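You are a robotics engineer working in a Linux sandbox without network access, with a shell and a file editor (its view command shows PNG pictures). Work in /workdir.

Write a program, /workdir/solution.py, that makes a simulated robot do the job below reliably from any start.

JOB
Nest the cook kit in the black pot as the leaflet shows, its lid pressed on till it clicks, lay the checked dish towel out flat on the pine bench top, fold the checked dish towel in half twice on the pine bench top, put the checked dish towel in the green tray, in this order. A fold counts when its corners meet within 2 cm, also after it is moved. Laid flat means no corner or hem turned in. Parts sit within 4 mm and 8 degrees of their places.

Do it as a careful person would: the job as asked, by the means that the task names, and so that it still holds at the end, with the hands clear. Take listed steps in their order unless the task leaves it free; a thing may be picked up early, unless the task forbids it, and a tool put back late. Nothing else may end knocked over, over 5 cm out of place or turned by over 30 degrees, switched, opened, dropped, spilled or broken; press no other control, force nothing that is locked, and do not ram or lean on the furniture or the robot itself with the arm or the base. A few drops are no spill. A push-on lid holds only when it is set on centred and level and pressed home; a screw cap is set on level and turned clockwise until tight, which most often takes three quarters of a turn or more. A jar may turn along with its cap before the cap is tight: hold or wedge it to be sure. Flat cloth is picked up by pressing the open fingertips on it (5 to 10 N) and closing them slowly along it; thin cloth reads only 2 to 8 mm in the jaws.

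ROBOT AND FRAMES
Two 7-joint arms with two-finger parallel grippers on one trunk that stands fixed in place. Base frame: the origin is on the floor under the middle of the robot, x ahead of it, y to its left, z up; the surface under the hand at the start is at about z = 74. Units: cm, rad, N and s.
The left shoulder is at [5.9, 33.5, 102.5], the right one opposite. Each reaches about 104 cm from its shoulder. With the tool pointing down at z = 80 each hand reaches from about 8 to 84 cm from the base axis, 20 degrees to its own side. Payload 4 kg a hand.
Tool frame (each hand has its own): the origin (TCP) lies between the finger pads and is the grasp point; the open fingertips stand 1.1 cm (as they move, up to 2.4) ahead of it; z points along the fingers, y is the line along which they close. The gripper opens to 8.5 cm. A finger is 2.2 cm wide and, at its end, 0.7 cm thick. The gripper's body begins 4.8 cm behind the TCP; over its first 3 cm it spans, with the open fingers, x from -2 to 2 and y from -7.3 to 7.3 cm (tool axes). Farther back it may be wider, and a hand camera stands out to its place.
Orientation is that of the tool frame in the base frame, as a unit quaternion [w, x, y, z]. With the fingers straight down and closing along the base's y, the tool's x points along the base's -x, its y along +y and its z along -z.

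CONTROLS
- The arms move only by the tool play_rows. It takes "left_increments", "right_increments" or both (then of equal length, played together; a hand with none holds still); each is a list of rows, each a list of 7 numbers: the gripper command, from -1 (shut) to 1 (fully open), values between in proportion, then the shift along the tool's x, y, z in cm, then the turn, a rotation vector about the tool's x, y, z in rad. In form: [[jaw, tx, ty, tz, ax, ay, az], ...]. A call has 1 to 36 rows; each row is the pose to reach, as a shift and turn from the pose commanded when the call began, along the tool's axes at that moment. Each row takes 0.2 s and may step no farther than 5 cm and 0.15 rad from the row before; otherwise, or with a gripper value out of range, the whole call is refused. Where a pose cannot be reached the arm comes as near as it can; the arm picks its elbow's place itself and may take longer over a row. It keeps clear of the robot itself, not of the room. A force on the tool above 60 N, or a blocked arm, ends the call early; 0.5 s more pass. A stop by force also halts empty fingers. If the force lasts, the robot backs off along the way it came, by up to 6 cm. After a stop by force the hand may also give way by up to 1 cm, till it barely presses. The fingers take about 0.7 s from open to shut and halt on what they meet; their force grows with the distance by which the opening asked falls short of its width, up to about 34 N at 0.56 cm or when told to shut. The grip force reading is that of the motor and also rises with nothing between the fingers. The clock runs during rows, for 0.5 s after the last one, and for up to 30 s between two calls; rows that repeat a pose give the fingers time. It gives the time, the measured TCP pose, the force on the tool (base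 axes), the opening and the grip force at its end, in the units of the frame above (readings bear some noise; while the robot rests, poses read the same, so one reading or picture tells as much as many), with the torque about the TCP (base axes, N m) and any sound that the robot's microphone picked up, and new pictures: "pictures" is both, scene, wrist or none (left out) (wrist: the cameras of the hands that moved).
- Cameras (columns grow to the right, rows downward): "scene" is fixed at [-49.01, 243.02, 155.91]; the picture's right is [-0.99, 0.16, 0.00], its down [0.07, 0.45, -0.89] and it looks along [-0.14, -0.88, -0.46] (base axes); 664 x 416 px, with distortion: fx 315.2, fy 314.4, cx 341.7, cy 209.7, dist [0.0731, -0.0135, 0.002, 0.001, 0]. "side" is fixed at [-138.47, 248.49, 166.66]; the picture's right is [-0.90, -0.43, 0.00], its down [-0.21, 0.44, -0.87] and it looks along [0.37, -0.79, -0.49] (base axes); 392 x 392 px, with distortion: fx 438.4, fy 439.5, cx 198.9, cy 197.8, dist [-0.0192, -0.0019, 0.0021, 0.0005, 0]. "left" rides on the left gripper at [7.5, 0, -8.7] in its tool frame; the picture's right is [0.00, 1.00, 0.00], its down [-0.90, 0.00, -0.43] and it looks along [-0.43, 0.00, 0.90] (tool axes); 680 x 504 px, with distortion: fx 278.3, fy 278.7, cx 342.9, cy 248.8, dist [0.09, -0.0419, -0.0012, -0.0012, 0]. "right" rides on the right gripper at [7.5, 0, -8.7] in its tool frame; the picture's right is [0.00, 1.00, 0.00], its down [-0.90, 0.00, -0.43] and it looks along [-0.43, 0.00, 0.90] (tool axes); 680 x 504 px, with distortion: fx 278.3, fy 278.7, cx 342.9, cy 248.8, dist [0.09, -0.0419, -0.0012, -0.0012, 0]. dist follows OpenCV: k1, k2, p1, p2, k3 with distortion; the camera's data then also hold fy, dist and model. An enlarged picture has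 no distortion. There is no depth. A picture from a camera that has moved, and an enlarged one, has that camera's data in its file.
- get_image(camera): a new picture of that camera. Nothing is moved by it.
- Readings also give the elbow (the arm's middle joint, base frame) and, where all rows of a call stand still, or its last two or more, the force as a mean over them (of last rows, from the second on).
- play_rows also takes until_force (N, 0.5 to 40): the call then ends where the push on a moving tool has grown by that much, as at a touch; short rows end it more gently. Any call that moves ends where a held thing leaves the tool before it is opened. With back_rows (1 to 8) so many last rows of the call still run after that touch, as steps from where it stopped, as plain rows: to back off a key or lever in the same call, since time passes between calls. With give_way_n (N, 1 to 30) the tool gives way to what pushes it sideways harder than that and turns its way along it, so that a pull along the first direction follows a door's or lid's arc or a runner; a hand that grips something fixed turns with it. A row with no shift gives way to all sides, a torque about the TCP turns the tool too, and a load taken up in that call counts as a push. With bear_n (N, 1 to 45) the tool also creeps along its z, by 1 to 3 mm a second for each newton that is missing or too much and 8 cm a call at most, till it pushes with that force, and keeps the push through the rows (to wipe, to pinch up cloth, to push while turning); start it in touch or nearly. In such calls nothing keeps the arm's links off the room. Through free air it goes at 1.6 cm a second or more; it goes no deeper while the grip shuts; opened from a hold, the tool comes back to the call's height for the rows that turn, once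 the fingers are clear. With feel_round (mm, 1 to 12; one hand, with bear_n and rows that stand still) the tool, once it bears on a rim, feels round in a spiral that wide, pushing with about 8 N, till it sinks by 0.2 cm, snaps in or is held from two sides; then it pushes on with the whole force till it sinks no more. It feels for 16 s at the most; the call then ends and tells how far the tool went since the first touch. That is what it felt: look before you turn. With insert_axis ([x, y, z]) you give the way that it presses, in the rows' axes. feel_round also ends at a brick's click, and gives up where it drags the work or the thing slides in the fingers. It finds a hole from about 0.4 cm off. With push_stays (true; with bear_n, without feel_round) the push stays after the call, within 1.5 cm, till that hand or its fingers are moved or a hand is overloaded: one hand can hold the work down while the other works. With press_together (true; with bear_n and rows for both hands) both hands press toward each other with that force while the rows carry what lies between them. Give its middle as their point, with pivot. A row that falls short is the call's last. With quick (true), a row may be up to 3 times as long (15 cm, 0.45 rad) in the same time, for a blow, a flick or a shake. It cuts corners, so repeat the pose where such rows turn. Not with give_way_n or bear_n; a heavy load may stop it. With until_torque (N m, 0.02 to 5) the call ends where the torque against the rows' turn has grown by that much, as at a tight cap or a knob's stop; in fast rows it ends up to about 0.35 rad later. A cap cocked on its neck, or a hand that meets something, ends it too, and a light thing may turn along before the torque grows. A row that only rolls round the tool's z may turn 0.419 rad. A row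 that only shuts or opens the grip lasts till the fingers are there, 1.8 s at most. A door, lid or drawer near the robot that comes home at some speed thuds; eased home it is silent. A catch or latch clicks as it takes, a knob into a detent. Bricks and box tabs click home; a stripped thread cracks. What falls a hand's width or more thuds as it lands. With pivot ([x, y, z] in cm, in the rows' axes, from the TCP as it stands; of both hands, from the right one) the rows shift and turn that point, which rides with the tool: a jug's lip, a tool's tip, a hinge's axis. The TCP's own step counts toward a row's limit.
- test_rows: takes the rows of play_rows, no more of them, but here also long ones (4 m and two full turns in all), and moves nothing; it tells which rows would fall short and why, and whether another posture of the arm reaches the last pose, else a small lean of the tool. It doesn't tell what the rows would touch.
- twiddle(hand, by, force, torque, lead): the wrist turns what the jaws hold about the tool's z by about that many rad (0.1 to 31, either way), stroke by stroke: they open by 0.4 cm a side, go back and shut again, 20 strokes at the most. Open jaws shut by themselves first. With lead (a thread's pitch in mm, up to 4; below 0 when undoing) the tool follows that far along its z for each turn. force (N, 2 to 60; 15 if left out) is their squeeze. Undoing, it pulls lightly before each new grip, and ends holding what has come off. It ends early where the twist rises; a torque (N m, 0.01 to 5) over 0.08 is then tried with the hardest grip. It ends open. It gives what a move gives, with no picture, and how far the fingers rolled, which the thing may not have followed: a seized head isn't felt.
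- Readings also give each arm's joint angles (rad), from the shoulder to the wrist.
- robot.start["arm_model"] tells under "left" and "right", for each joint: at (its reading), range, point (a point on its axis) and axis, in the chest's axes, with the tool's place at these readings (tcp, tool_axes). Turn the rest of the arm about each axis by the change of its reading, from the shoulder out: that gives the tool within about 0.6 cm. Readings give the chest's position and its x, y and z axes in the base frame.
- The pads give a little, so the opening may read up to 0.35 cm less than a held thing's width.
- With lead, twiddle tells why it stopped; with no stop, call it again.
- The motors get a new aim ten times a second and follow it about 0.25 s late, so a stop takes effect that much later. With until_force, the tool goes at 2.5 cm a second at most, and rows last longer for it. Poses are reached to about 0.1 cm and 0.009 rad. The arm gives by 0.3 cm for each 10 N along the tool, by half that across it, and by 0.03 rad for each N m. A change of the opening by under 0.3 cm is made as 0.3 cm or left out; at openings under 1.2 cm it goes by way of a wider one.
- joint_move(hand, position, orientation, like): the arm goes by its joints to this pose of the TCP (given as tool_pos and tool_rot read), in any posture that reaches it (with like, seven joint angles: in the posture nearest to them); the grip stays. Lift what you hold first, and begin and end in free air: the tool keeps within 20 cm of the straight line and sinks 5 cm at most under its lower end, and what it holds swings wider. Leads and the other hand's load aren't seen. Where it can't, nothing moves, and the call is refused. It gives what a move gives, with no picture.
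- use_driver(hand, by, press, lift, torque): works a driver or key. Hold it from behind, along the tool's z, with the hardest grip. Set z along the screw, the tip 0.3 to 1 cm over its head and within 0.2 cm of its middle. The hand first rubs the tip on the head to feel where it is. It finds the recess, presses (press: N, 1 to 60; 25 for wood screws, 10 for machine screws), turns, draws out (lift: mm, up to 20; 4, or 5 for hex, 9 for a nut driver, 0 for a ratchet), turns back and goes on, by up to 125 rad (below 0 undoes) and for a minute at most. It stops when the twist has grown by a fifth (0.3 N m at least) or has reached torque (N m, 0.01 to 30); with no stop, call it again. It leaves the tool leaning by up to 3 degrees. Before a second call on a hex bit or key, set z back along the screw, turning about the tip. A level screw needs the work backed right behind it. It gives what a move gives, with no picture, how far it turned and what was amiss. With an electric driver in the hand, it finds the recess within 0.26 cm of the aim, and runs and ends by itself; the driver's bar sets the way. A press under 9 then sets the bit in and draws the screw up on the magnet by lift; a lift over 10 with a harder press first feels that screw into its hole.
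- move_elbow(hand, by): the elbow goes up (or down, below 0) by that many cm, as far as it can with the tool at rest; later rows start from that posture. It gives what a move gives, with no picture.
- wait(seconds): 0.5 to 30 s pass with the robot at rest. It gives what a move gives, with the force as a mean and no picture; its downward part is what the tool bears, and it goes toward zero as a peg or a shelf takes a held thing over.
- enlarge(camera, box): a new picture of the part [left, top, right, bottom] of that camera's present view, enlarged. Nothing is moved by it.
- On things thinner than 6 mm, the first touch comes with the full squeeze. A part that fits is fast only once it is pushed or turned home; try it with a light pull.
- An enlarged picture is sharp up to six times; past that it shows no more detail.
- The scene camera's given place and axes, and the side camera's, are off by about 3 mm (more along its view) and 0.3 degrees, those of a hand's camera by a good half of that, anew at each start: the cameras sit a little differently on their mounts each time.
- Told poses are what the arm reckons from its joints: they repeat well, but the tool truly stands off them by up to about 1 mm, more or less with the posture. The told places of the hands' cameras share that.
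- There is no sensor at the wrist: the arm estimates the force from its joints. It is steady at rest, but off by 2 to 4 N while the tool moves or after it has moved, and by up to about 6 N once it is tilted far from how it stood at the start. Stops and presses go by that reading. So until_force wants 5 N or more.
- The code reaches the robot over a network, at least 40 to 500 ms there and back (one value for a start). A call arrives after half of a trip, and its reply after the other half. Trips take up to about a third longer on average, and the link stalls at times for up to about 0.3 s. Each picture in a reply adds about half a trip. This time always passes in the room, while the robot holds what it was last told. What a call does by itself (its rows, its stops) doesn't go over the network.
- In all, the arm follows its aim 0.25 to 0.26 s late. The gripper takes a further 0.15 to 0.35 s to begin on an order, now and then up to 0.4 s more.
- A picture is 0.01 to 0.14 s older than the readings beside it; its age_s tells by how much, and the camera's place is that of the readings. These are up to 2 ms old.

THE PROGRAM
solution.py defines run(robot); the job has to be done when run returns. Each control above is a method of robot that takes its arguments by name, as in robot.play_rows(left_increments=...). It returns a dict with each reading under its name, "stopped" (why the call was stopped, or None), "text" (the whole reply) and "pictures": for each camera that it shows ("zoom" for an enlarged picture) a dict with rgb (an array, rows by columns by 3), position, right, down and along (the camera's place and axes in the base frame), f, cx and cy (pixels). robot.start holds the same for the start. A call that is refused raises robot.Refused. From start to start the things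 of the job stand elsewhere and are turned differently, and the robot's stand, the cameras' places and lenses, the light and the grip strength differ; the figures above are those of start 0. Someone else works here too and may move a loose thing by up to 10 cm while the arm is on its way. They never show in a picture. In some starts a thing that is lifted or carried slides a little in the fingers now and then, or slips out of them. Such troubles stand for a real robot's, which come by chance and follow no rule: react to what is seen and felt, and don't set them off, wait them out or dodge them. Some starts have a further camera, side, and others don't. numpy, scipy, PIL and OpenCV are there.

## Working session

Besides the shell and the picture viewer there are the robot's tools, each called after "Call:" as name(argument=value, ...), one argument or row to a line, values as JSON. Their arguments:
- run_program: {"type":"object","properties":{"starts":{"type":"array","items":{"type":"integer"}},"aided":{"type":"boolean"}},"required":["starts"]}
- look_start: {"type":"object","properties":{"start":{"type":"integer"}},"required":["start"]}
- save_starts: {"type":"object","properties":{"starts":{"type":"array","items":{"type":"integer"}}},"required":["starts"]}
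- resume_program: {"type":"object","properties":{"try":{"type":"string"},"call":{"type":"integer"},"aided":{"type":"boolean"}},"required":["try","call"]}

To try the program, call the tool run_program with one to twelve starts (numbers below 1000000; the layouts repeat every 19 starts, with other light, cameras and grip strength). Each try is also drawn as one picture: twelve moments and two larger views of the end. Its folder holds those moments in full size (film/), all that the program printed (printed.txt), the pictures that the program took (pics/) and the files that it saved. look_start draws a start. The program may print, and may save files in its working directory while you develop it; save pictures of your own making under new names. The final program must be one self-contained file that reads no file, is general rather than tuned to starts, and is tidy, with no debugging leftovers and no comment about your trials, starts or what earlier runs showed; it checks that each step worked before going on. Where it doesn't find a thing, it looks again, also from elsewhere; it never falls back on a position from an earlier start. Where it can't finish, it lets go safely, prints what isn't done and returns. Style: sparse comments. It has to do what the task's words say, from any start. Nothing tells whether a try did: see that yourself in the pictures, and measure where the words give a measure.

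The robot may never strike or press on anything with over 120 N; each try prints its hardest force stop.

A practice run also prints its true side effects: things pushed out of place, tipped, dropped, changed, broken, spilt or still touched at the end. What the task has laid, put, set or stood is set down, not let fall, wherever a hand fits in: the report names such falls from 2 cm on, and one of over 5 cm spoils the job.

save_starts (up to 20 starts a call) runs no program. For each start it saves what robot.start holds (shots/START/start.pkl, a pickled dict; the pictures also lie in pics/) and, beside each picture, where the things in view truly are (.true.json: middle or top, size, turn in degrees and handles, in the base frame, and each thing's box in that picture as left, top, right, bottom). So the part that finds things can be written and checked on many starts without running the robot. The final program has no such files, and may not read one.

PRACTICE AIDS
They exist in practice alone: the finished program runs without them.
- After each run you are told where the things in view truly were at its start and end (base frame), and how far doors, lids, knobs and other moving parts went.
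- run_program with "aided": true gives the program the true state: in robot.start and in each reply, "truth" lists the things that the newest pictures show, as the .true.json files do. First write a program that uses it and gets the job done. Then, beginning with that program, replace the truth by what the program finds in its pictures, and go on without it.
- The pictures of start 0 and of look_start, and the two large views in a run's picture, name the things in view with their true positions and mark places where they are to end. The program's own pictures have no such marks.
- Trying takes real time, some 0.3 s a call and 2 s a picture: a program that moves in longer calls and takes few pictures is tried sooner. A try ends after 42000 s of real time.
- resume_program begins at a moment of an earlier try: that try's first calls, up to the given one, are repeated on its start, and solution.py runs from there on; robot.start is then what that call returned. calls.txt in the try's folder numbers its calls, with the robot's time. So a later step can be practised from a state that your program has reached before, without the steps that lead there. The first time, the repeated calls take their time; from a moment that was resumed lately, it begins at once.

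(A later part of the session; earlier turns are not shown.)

```bash
cd /workdir && wc -l src/*.py dev/*.py && cat src/g_towel.py
```

```text
   300 src/a_core.py
   125 src/b_see.py
   352 src/c_kit.py
   185 src/d_cloth.py
   146 src/e_hands.py
   114 src/f_bench.py
   486 src/g_towel.py
   241 dev/a_core_old.py
    32 dev/base0.py
    10 dev/crop.py
   133 dev/dbg.py
    17 dev/keep.py
    13 dev/kitdata.py
     6 dev/lib.py
    66 dev/mock.py
    15 dev/mont.py
     7 dev/pics.py
     8 dev/raw.py
     7 dev/res.py
    30 dev/see.py
    19 dev/shear.py
     4 dev/sub.py
    14 dev/t.py
    38 dev/t_c1.py
    31 dev/t_c2.py
     7 dev/t_c3.py
    23 dev/t_c4.py
    23 dev/t_c5.py
    35 dev/t_c6.py
    26 dev/t_c7.py
    13 dev/t_c8.py
    19 dev/t_e1.py
    20 dev/t_e2.py
    36 dev/t_e3.py
    25 dev/t_e4.py
    14 dev/t_e5.py
    14 dev/t_f2.py
    30 dev/t_f3.py
    10 dev/t_kit.py
    21 dev/t_p1.py
    25 dev/t_p2.py
    27 dev/t_p3.py
    34 dev/t_p4.py
    21 dev/t_p5.py
    36 dev/t_p6.py
    40 dev/t_p7.py
    35 dev/t_p8.py
    21 dev/t_pinch.py
    19 dev/t_s1.py
    21 dev/t_s2.py
    24 dev/t_s3.py
    13 dev/t_s4.py
    28 dev/t_s5.py
    13 dev/t_s6.py
    72 dev/t_v1.py
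    69 dev/t_v2.py
    14 dev/t_v3.py
    62 dev/t_w1.py
    66 dev/t_w2.py
    40 dev/t_x1.py
    69 dev/t_y1.py
    48 dev/t_z1.py
    17 dev/tagpics.py
    12 dev/tagsheet.py
    19 dev/tipsel.py
    24 dev/tops.py
     6 dev/truth.py
   159 dev/xlib.py
     7 dev/zooms.py
  3756 total


# ---------------------------------------------------------------- the towel

# A pinch: where, the way its ridge runs, the opening, the hand's places and turns later on
# (None: the camera points against the ridge's way), how far it may turn to fit, and its lean along the ridge.
Pinch = namedtuple('Pinch', 'place ridge gap stations slack lean', defaults=[(), 0.7, 0.0])


class Towel:
    INSET, SKEW, OVERHANG, BITE = 3.0, 0.2, 3.7, 1.4

    def __init__(self, arms, bench):
        self.arms, self.bench, self.fingers = arms, bench, Fingers(arms)
        self.place = bench.place
        self.left_limit = min(bench.board, 4.0)
        self.random = np.random.default_rng(0)
        self.calibrated = False
        self.layers = 1
        self.obstacles = [(bench.pot, LID.radius, BOARD + LID.seat + 1.0), (bench.pot, 1.5, BOARD + 10.0)]

    # ------------------------------------------------------------ looking

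    def cloth(self, hand, view, around=None, reach=9):
        low, high = (self.place(-4, LANE + 10), self.place(56, -6)) if around is None else (around - reach, around + reach)
        return Cloth(view, self.bench.pine.setdefault(hand, pine_colour(view)), low, high, self.arms.width(hand),
                     BENCH + 0.25 * self.layers)

    def park(self):
        self.arms.travel('left', within_reach('left', Pose(at(self.place(14, -18), 104), 2.4, OPEN)), 96)

    def look(self, target=None, height=130):
        """The towel from above, with both hands free."""
        self.park()
        target = self.place(25, 24) if target is None else target
        cloth = self.cloth('right', self.bench.look('right', target, height))
        towel(TAG[0])
        return cloth

    def calibrate(self, hand, place):
        """Find a camera's mounting error from two opposite views of the flat towel."""
        views = []
        for turn in (-np.pi / 2, np.pi / 2):
            self.arms.travel(hand, within_reach(hand, Pose(at(place, BENCH + 11), easy_yaw(hand, place) + turn, OPEN)), 85)
            views.append(self.cloth(hand, self.arms.look(hand), place))
        shift = views[1].shift_from(views[0], place)
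        if shift is not None and norm(shift) < 1.2:
            self.arms.mount[hand] -= self.arms.matrix(hand).T @ at(shift / 2, 0)

    def calibrate_both(self):
        if not self.calibrated:
            self.calibrated = True
            for hand in HANDS[::-1]:
                self.calibrate(hand, self.place(18, 26 - 12 * SIDE[hand]))
                self.fingers.withdraw([hand], 12)
                self.arms.travel(hand, within_reach(hand, Pose(at(self.place(18, 26 - 26 * SIDE[hand]), 100), np.pi, OPEN)), 96)
            log('mounts', self.arms.mount['left'], self.arms.mount['right'])

    def in_lane(self, places, margin=2.5):
        out, right = (np.asarray(places) - self.place(0, 0)).T * vec(1, -1).reshape(2, *[1] * (np.ndim(places) - 1))
        return (out > margin - 0.5) & (out < 50 - margin) & (right > margin) & (right < LANE - margin)

    # ------------------------------------------------------------ taking hold

    def pose_for(self, hand, pinch):
        yaw = pinch.ridge
        if pinch.stations is not None:
            yaw = least_twisted(hand, yaw, [(pinch.place, 0.0), *pinch.stations])
        lean = pinch.lean * np.cos(yaw - pinch.ridge)
        return pinch_pose(hand, pinch.place, yaw, pinch.gap, self.obstacles, pinch.slack, lean)

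    def poses_for(self, pinches):
        poses = {hand: self.pose_for(hand, pinch) for hand, pinch in pinches.items()}
        if any(pose is None for pose in poses.values()):
            raise Upset('out of reach')
        return poses

    def approach(self, poses):
        """Bring the open hands over their poses."""
        high = {hand: pose.shifted(z=16) for hand, pose in poses.items()}
        if len(poses) == 2:
            angle = angle_of(poses['left'].p - poses['right'].p)
            high = {hand: pose.but(lean=pose.lean + self.fingers.splay(hand, angle, 30, pose.p[2])) for hand, pose in high.items()}
        self.arms.both({hand: within_reach(hand, pose) for hand, pose in high.items()},
                       {hand: within_reach(hand, pose.shifted(z=8)) for hand, pose in poses.items()})

    def aim(self, cloth, pinches, flat=True):
        """Go over the pinches and correct them from there; raises Upset if the cloth has moved meanwhile."""
        poses = self.poses_for(pinches)
        self.approach(poses)
        for hand, pinch in pinches.items():
            near = self.cloth(hand, self.arms.look(hand), pinch.place)
            shift = near.shift_from(cloth, pinch.place) if flat else np.zeros(2)
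            if shift is None or near.grid.read(widened(near.grid, near.mask, 1.5), pinch.place[None])[0] < 0.5:
                raise Upset('moved')
            poses[hand] = poses[hand].shifted(*shift)
        aimed(poses)
        return poses

    def take(self, cloth, pinches, flat=True):
        """Pinch the cloth as it was seen."""
        poses = self.aim(cloth, pinches, flat)
        for attempt in range(3):
            for hand in self.fingers.pinch(poses, 9 + attempt):
                del poses[hand]
            if not poses:
                return
            gap = max(pose.gap for pose in poses.values())
            self.fingers.spread(list(poses), gap)
            poses = {hand: pose.but(gap=gap + 0.6) for hand, pose in poses.items()}
        raise Upset('missed')

    def corner_pinch(self, corner, stations=()):
        inward = unit(corner.hems[0] + corner.hems[1])
        return Pinch(corner.tip + self.INSET * inward, angle_of(inward), 4.0, stations)

    def tip_pinch(self, cloth, outward, stations=()):
        """A pinch at the cloth's farthest tip this way."""
        points = cloth.points[self.in_lane(cloth.points, 1.0)]
        if len(points) < 200:
            raise Upset('not in view')
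        tip = points[np.argmax(points @ outward)]
        inward = unit(points[np.linalg.norm(points - tip, axis=1) < 7].mean(0) - tip)
        return Pinch(tip + 2.6 * inward, angle_of(inward), 5.0, stations)

    def put_down(self):
        """Lay whatever is still held in the lane, and free both hands."""
        arms, fingers = self.arms, self.fingers
        holders = [hand for hand in HANDS if fingers.holding(hand)]
        if holders and max(fingers.tip(hand)[2] for hand in holders) < BENCH + 2:
            fingers.spread(holders, 4.0)
            holders = []
        for hand in HANDS:
            if hand not in holders[-1:]:
                arms.jaws([hand], [OPEN])
                arms.travel(hand, within_reach(hand, Pose(at(self.place(18, 26 - 44 * SIDE[hand]), 108), np.pi, OPEN)), 96)
        for hand in holders[-1:]:
            start, end = self.place(24, 26 + 10 * SIDE[hand]), self.place(18, 26 - 16 * SIDE[hand])
            yaw = arms.pose(hand).yaw
            tips = at(fingers.tip(hand), 116), at(start, 122), at(end, BENCH + 8), at(end, BENCH + 2)
            for tip in tips:
                arms.move(hand, tip_pose(hand, tip, yaw, 0.0))
            arms.jaws([hand], [5.0] * 2)
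            fingers.withdraw([hand], 14)

    # ------------------------------------------------------------ laying it flat

    def hand_over(self, holder):
        """Trail the hanging towel across the bench, take its last tip with the other hand, and stretch it."""
        arms, fingers, side = self.arms, self.fingers, SIDE[holder]
        other = HANDS[holder == 'left']
        arms.travel(other, within_reach(other, Pose(at(self.place(22, 24 + 40 * side), 112), np.pi, OPEN)), 96)
        start, end = self.place(15, 24 + 8 * side), self.place(15, 23 - 33 * side)
        turn = wrap(np.pi / 2 - arms.pose(holder).yaw, 0.0, np.pi)
        if twist(holder, end, arms.pose(holder).yaw + turn) > 2.5:
            turn = 0.0
        fingers.lead(holder, at(fingers.tip(holder) * 0.5 + at(start, 0) * 0.5, 108), at(start, 127), turn=turn)
        arms.pause(0.8)
        fingers.lead(holder, at((start + end) / 2, 103), at(end, 96), step=2.5)
        TAG[0] = 'tip'
        cloth = self.cloth(other, self.bench.look(other, self.place(16, 26), 108))
        towel('tip')
        self.take(cloth, {other: self.tip_pinch(cloth, vec(0, -side))}, flat=False)
        fingers.carry(Line(at(self.place(20, 25.5), 108), np.pi / 2, 27.0))
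        return fingers.stretch(norm(SIZE) - 6.5)

    def shake_out(self, cloth):
        """From any heap: get two opposite corners, then two neighbouring ones, and lay the towel by those."""
        arms, fingers = self.arms, self.fingers
        corners = [corner for corner in cloth.corners() if self.in_lane(corner.tip) and corner.flaw < 0.15]
        pinches = [self.corner_pinch(corner) for corner in corners]
        pinches += [self.tip_pinch(cloth, heading(angle)) for angle in np.pi / 2 + self.random.normal(0, 0.4) + np.arange(6)]
        pinches = [pinch for pinch in pinches if self.pose_for('left', pinch) is not None]
        if not pinches:
            raise Upset('out of reach')
        arms.travel('right', within_reach('right', Pose(at(self.place(22, 64), 112), np.pi, OPEN)), 96)
        self.take(cloth, {'left': pinches[0]}, flat=False)
        for holder in ('left', 'right', 'left'):
            span = self.hand_over(holder)
            log('span', span); towel('stretched')
            if span > 45:
                break
            fingers.carry(fingers.line()._replace(span=26.0))
            arms.jaws([holder], [5.0] * 2)
        else:
            raise Upset('tangled')
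        fingers.carry(Line(at(self.place(40, 25.5), 107), np.pi / 2, span - 0.5))
        arms.pause(0.8)
        fingers.carry(*[Line(at(self.place(out, 25.5), z), np.pi / 2, span - 0.5) for out, z in ((22, 87), (7, 79))], step=2.5)
        arms.jaws(['left'], [5.0] * 2)
        fingers.withdraw(['left'], 14)
        TAG[0] = 'tips'
        cloth = self.cloth('left', self.bench.look('left', self.place(26, 24), 112))
        towel('tips')
        held, stations = fingers.tip('right')[:2], [(self.place(0, 6), 0.7), (self.place(36, 6), 0.7)]
        corner = upper_corner(cloth.lattice(), cloth.corners())
        if corner is None or corner.tip[0] < held[0] + 10 or not self.in_lane(corner.tip):
            raise Upset('no free corner')
        log('  tips', corner.flaw)
        self.take(cloth, {'left': self.corner_pinch(corner, stations)})
        self.lay(np.argmax(np.array(corner.hems) @ (held - corner.tip)), 1)

    def lay(self, hem, way):
        """Hang the towel from the held hem and draw it onto the bench, away from the robot (way 1) or toward it."""
        fingers = self.fingers
        right, depth = 5.3 + SIZE[hem] / 2, SIZE[1 - hem]

        def line(out, rise, span):
            return Line(at(self.place(out, right), BENCH + rise), np.pi / 2, span)

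        fingers.carry(line(24, depth - 6, min(fingers.line().span, SIZE[hem] - 9)))
        span = fingers.stretch(SIZE[hem] - 6.3)
        style = pick('style', ['plain', 'back'])
        log('  lay', hem, way, span, style)
        if way > 0:
            end = depth + 1 - 4.0 * (hem == 0)
            fingers.carry(line(12, depth + 2, span), line(-4, depth + 2, span), line(-4, depth - 7, span))
        else:
            end = 6.0
            fingers.carry(line(36, depth + 2, span), line(48, depth + 1, span))
            self.arms.pause(1.0)
        if style == 'back':
            fingers.carry(line(end - 9 * way, 8, span), line(end + 0.5 * way, 3.5, span), line(end - 1.2 * way, 0.6, span + 0.3), step=2.0)
        else:
            fingers.carry(line(end - 11 * way, 8, span), line(end - 2 * way, 2, span), line(end, 0.6, span + 0.3), step=2.0)
        fingers.spread(HANDS, 4.3, {hand: ((2.5 + 0.8 * (style == 'back')) * way, 2.2 * SIDE[hand]) for hand in HANDS})
        laid(hem, way, style)

    def best_hem(self, corners):
        """The two neighbouring corners to lay the towel by: (hem, way, pinches), or None."""
        options = []
        for a, b in permutations(corners, 2):
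            for hem in (0, 1):
                along, length = unit(b.tip - a.tip), norm(b.tip - a.tip)
                inward = a.hems[1 - hem] + b.hems[1 - hem]
                if min(a.hems[hem] @ along, -b.hems[hem] @ along) < 0.8 or norm(inward) < 1.4 \
                        or not 0.72 < length / SIZE[hem] < 1.06:
                    continue
                way, turn = np.sign(across(along) @ -inward), wrap(np.pi / 2 - angle_of(-along))
                stations = [(self.place(out, 6), turn) for out in (0, 40)], [(self.place(out, 38), turn) for out in (0, 40)]
                pinches = {hand: self.corner_pinch(*pair) for hand, pair in zip(HANDS, zip((a, b), stations))}
                if abs(turn) < (2.0 if way > 0 else 1.0) and all(
                        self.in_lane(pinch.place, 2.0) and self.pose_for(hand, pinch) for hand, pinch in pinches.items()):
                    cost = a.flaw + b.flaw + 0.03 * abs(turn) + 0.25 * (way < 0) - 0.03 * hem + self.random.normal(0, 0.02)
                    options.append((cost, hem, way, pinches))
        return min(options, key=lambda option: option[0])[1:] if options else None

    def lies_flat(self, cloth, lattice, tries):
        if lattice.shape[:2] != tuple(CHECKS):
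            return False
        flaws = [corner.flaw for corner in sheet_corners(lattice, cloth.corners())]
        faults = np.isnan(lattice[..., 0]).sum() + 2 * cloth.short_stubs(lattice)
        log('  faults', faults, cloth.short_stubs(lattice), flaws)
        return faults <= 3 and max(flaws) < min(0.16 + 0.01 * tries, 0.23)

    def lay_out(self, cloth, lattice, tries):
        corners = cloth.corners()
        if lattice.shape[:2] == tuple(CHECKS):
            corners = sheet_corners(lattice, corners)
        choice = self.best_hem(corners) if tries % 5 < 4 and np.isfinite(lattice[..., 0]).sum() > 50 else None
        if choice:
            self.take(cloth, choice[2])
            self.lay(*choice[:2])
        else:
            self.shake_out(cloth)

    @staticmethod
    def diagonals(lattice):
        """The ends of the shorter diagonal of the flat towel, and by how much it is shorter."""
        ends = [sheet_fit(lattice, cell * (CHECKS - 1))[0] for cell in np.array([(0, 0), (1, 1), (0, 1), (1, 0)])]
        short, long = sorted((ends[:2], ends[2:]), key=lambda pair: norm(pair[0] - pair[1]))
        return short, norm(long[0] - long[1]) - norm(short[0] - short[1])

    def pull_square(self, lattice):
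        """Stroke the skewed towel outward along its shorter diagonal."""
        arms = self.arms
        ends, lack = self.diagonals(lattice)
        ends = dict(zip(HANDS, sorted(ends, key=lambda end: -end[1])))
        way = unit(ends['left'] - ends['right'])
        poses = self.poses_for({hand: Pinch(ends[hand] - 2.7 * SIDE[hand] * way, angle_of(way), 2.0, (), 1.2) for hand in HANDS})
        self.approach(poses)
        self.fingers.press(poses, 3)
        arms.both({hand: arms.pose(hand).shifted(*SIDE[hand] * way * (0.3 + 0.5 * lack)) for hand in HANDS}, step=0.3, bear_n=3)
        self.fingers.withdraw(HANDS)

    # ------------------------------------------------------------ folding

    def line_pinches(self, ends, gap):
        """Pinches at the two ends of a line, both ridges along it."""
        left, right = sorted(ends, key=lambda end: -end @ heading(0.75 * np.pi))
        ridge, span = angle_of(left - right), norm(left - right)
        return {hand: Pinch(end, ridge, gap, None, 0.15, float(self.fingers.splay(hand, 0.0, span)[0]))
                for hand, end in zip(HANDS, (left, right))}

    def flatten_crease(self, hand, onward):
        """Let go of a standing crease and tip it over."""
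        self.arms.jaws([hand], [2.0] * 2)
        self.arms.move(hand, self.arms.pose(hand).shifted(*onward * 2.6), step=0.7)
        self.fingers.withdraw([hand])

    def fold_first(self, cloth, lattice):
        """Lift the towel by its middle line and draw it on askew, so that one corner juts over the bench's edge.

        The left hand keeps its end of the crease.
        """
        TAG[0] = 'fold1'
        arms, fingers, edge, onward = self.arms, self.fingers, self.bench.edge, heading(self.SKEW)
        self.take(cloth, self.line_pinches([sheet_fit(lattice, (column, 5))[0] for column in (0, 8)], pick('gap1', [4.0, 4.8])))
        here, high = fingers.line(), BENCH + SIZE[1] / 2 + 2
        end = vec(edge - self.OVERHANG + onward @ (SIZE[1] / 2 - 1.5, SIZE[0] / 2), self.left_limit - 22.5)

        def line(back, z, turn=0.0):
            return Line(at(end - back * onward, z), np.pi / 2 + turn, here.span)

        off = (end[0] - edge + 3) / onward[0]
        fingers.carry(here._replace(middle=at(here.middle, high)), line(off - 15, high), line(off, high), step=2.5)
        arms.pause(0.8)
        fingers.carry(line(off, high - 7), *[line(back, BENCH + rise, self.SKEW) for back, rise in ((7, 4), (1, 1.5), (0, 0.8))], step=1.5)
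        self.layers = 2
        self.flatten_crease('right', onward)

    def halved(self):
        """The corner that juts out, if the towel lies in two neat layers."""
        TAG[0] = 'halved'
        cloth = self.cloth('right', self.bench.look('right', vec(self.bench.edge + 10, self.left_limit - 27), 112))
        lattice = facing(cloth.lattice())
        folds('fold1')
        if lattice.shape[0] != CHECKS[0] or lattice.shape[1] < 5 or np.isnan(lattice[:, :4, 0]).sum() > 4:
            raise Upset('not halved')
        juts = [cloth.jut(lattice[:, 1:3]), cloth.jut(lattice[::-1, :2]), cloth.jut(lattice.swapaxes(0, 1))]
        log('RESULT juts', juts)
        place, right, onward = sheet_fit(lattice, (0, 0.5))
        tip = place - unit(right) * (PITCH / 2 + juts[0]) - onward
        if max(juts) > 1.5 or not 2.0 < self.bench.edge - tip[0] < 6:
            raise Upset('not halved')
        return Corner(tip, (unit(lattice[-2, 1] - lattice[1, 1]), unit(onward)), 0.0)

    def grip_corner(self, corner):
        """Slip a finger under both layers of the jutting corner and grip them; returns how far from the near hem."""
        arms, (right, onward) = self.arms, corner.hems
        for clear in (0.45, 0.9, 1.3):
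            inset = (self.bench.edge - 1.1 - clear - corner.tip[0] - right[0] * self.BITE) / onward[0]

            def pose(depth, rise, gap=6.0, lean=0.8):
                lower_tip = at(corner.tip + onward * inset + right * depth, BENCH + rise)
                return finger_pose(lower_tip, angle_of(right) + 1.5 * np.pi, gap, right * lean)

            arms.move('right', pose(0, 12, lean=0.3), pose(-1.2, 2), step=3.0)
            if arms.move('right', pose(-1.2, -2.7), pose(self.BITE, -2.7), step=0.6, until_force=8):
                arms.move('right', pose(-1.5, -1), pose(-1.5, 3), step=1.0)
                continue
            arms.play({'right': [pose(self.BITE, rise) for rise in (-2.0, -1.3, -0.6)]
                       + [pose(self.BITE + t, 1.6 * t - 0.6, 6 - 6 * t) for t in np.minimum(np.arange(1, 12) / 7, 1)]})
            log('RESULT corner grip', inset, arms.width('right'), arms.squeeze('right'))
            if arms.width('right') > 0.19:
                return inset
            break
        raise Upset('missed')

    def resting_corner(self, near):
        """The near right corner of the half that lies on the bench, seen past the half that is held up."""
        TAG[0] = 'rest'
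        cloth = self.cloth('right', self.arms.look('right'), near + vec(5, 3), 14)
        lattice = facing(cloth.lattice())[::-1]
        if min(lattice.shape[:2]) < 2:
            raise Upset('not in view')
        place, left, onward = sheet_fit(lattice, (0, 0))
        found = np.flatnonzero(np.isfinite(lattice[0, :, 0]))
        onward = unit(lattice[0, found[-1]] - lattice[0, found[0]]) if len(found) > 2 else unit(onward)
        jut = cloth.jut(lattice[:, :2])
        log('RESULT rest', lattice.shape[:2], jut, place - near)
        return Corner(place - unit(left) * (PITCH / 2 + jut) - onward * PITCH / 2, (across(onward), onward), 0.0)

    def fold_second(self):
        """Turn the left half over like a page, by its corner and by its end of the crease."""
        arms, fingers = self.arms, self.fingers
        corner = self.halved()
        inset = self.grip_corner(corner)
        onward = corner.hems[1]
        span = (fingers.tip('left') - fingers.tip('right'))[:2] @ onward
        spin = arms.pose('left').yaw - angle_of(onward)

        def hands(place, rise, onward, lean, turned, step=1.5):
            """The right fingertips at this place, and the left ones along the hem from it."""
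            yaw, left = angle_of(onward), across(onward)
            far = place + onward * span
            return {'right': tip_pose('right', at(place, BENCH + rise), yaw + np.pi, 0.0, -left * lean),
                    'left': tip_pose('left', at(far, BENCH + rise - 0.2), yaw + spin + 2.9 * turned, 0.0)}

        def turn(*legs, step=1.5):
            fingers.check(HANDS, arms.both(*legs, step=step))

        square, fold = vec(1, 0), vec(self.bench.edge + 5.5, self.left_limit - 6)
        turn(hands(fingers.tip('right')[:2] + vec(2, 0), 8, onward, 0.7, 0.1), hands(fold + vec(0, 3), 16, square, 0.5, 0.3),
             hands(fold - vec(0, 7), 15.5, square, 0.1, 0.45))
        rest = self.resting_corner(fold - vec(inset - 1, 20))
        (left, onward) = rest.hems
        end = rest.tip + onward * inset + left * 2.6
        log('RESULT aim', rest.tip, onward, 'true', corners_now()[np.argsort(corners_now()[:, 2])[:2], :2])
        turn(hands(end + 10 * left, 12, onward, 0.0, 0.55), hands(end + 6 * left, 8, onward, -0.3, 0.75), hands(end + 2 * left, 3.6, onward, -0.7, 0.95),
             hands(end, 1.6, onward, -0.7, 1.0), step=1.0)
        self.flatten_crease('left', onward)
        here = arms.pose('right')
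        arms.play({'right': [finger_pose(fingers.tip('right'), here.yaw, gap, here.lean) for gap in (1.0, 2.0, 2.0, 2.0)]})
        arms.move('right', arms.pose('right').shifted(*-3 * left), step=0.7)
        fingers.withdraw(['right'])
        self.layers = 4

    def quartered(self, cloth):
        quad('quartered'); log('  outline', cloth.outline()[2])
        return abs(cloth.outline()[2] - SIZE / 2).max() < 4

    def inspect(self, cloth):
        middle, onward, (depth, width) = cloth.outline()
        onward = onward * np.sign(onward @ (1, 1))
        stack = middle - onward * (depth / 2 - 2) + across(onward) * (width / 2 - 2)
        TAG[0] = 'stack'
        self.bench.look('right', stack, 96)
        self.arms.look('right', (170, 30, 510, 282))

    # ------------------------------------------------------------ into the tray

    def stow(self, cloth):
        """Pinch up all the layers between both hands and draw them over the tray's rim."""
        TAG[0] = 'stow'
        arms, fingers, tray = self.arms, self.fingers, self.bench.tray
        middle, onward, (depth, width) = cloth.outline()
        gap, inset, force = 6.6, 5.9, 10
        onward = onward * np.sign(onward[1])
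        ridge = middle + onward * (depth / 2 - inset)
        poses = self.aim(cloth, self.line_pinches([ridge + side * across(onward) * (width / 2 - 2.6) for side in (1, -1)], gap))
        if len(fingers.pinch(poses, force, OPEN)) < 2:
            raise Upset('missed')
        quad('pinched')
        here, rim, high = fingers.line(), tray.centre[0] - TRAY_SIDE / 2, TRAY_RIM + depth - inset
        end = tray.centre[0] + 10 - inset

        def line(x, z):
            return Line(vec(x, tray.centre[1], z), np.pi / 2, here.span)

        fingers.carry(here._replace(middle=at(here.middle[:2] - 6 * onward, high)), line(rim + 12, high), line(rim - 2, high), step=2.5)
        arms.pause(0.8)
        fingers.carry(line(rim - 2, high - 2), line(end - 7, TRAY_RIM + 5), line(end + 1, TRAY_FLOOR + 4), line(end, TRAY_FLOOR + 0.8), step=1.5)
        quad('laid')
        fingers.spread(HANDS, gap + 1.2)

    def run(self):
        self.park()
        self.bench.bring_tray(LANE)
        tries, pulls = 0, 0
        for _ in range(40):
            TAG[0] = 'state'
            cloth = self.look() if self.layers == 1 else self.look(vec(self.bench.edge + 15, self.left_limit - 19), 112)
            lattice = cloth.lattice()
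            log('  sees', lattice.shape[:2], np.isfinite(lattice[..., 0]).sum())
            try:
                if self.layers == 4 and self.quartered(cloth):
                    self.inspect(cloth)
                    self.bench.bring_tray(self.bench.board - cloth.points[:, 1].min() + 3.5)
                    TAG[0] = 'before'
                    self.stow(self.look(cloth.outline()[0], 112))
                    TAG[0] = 'stowed'
                    view = self.bench.look('right', self.bench.tray.centre, 112) if not self.park() else None
                    quad('stowed')
                    self.inspect(self.cloth('right', view, self.bench.tray.centre, 15))
                    self.bench.return_tray()
                    self.look(self.bench.tray.centre, 112); quad('final')
                    return
                elif self.lies_flat(cloth, lattice, tries):
                    shape('flat'); log('  lack', self.diagonals(lattice)[1])
                    if pulls < 2 and self.diagonals(lattice)[1] > 0.7:
                        pulls += 1
                        self.pull_square(lattice)
                    else:
                        self.calibrate_both()
                        self.fold_first(cloth, lattice)
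                        self.fold_second()
                else:
                    self.layers, pulls = 1, 0
                    tries += 1
                    if tries > 7: break
                    self.lay_out(cloth, lattice, tries - 1)
            except Upset as upset:
                log('UPSET', upset)
                self.put_down()
        raise Failed('the towel is not folded')
```

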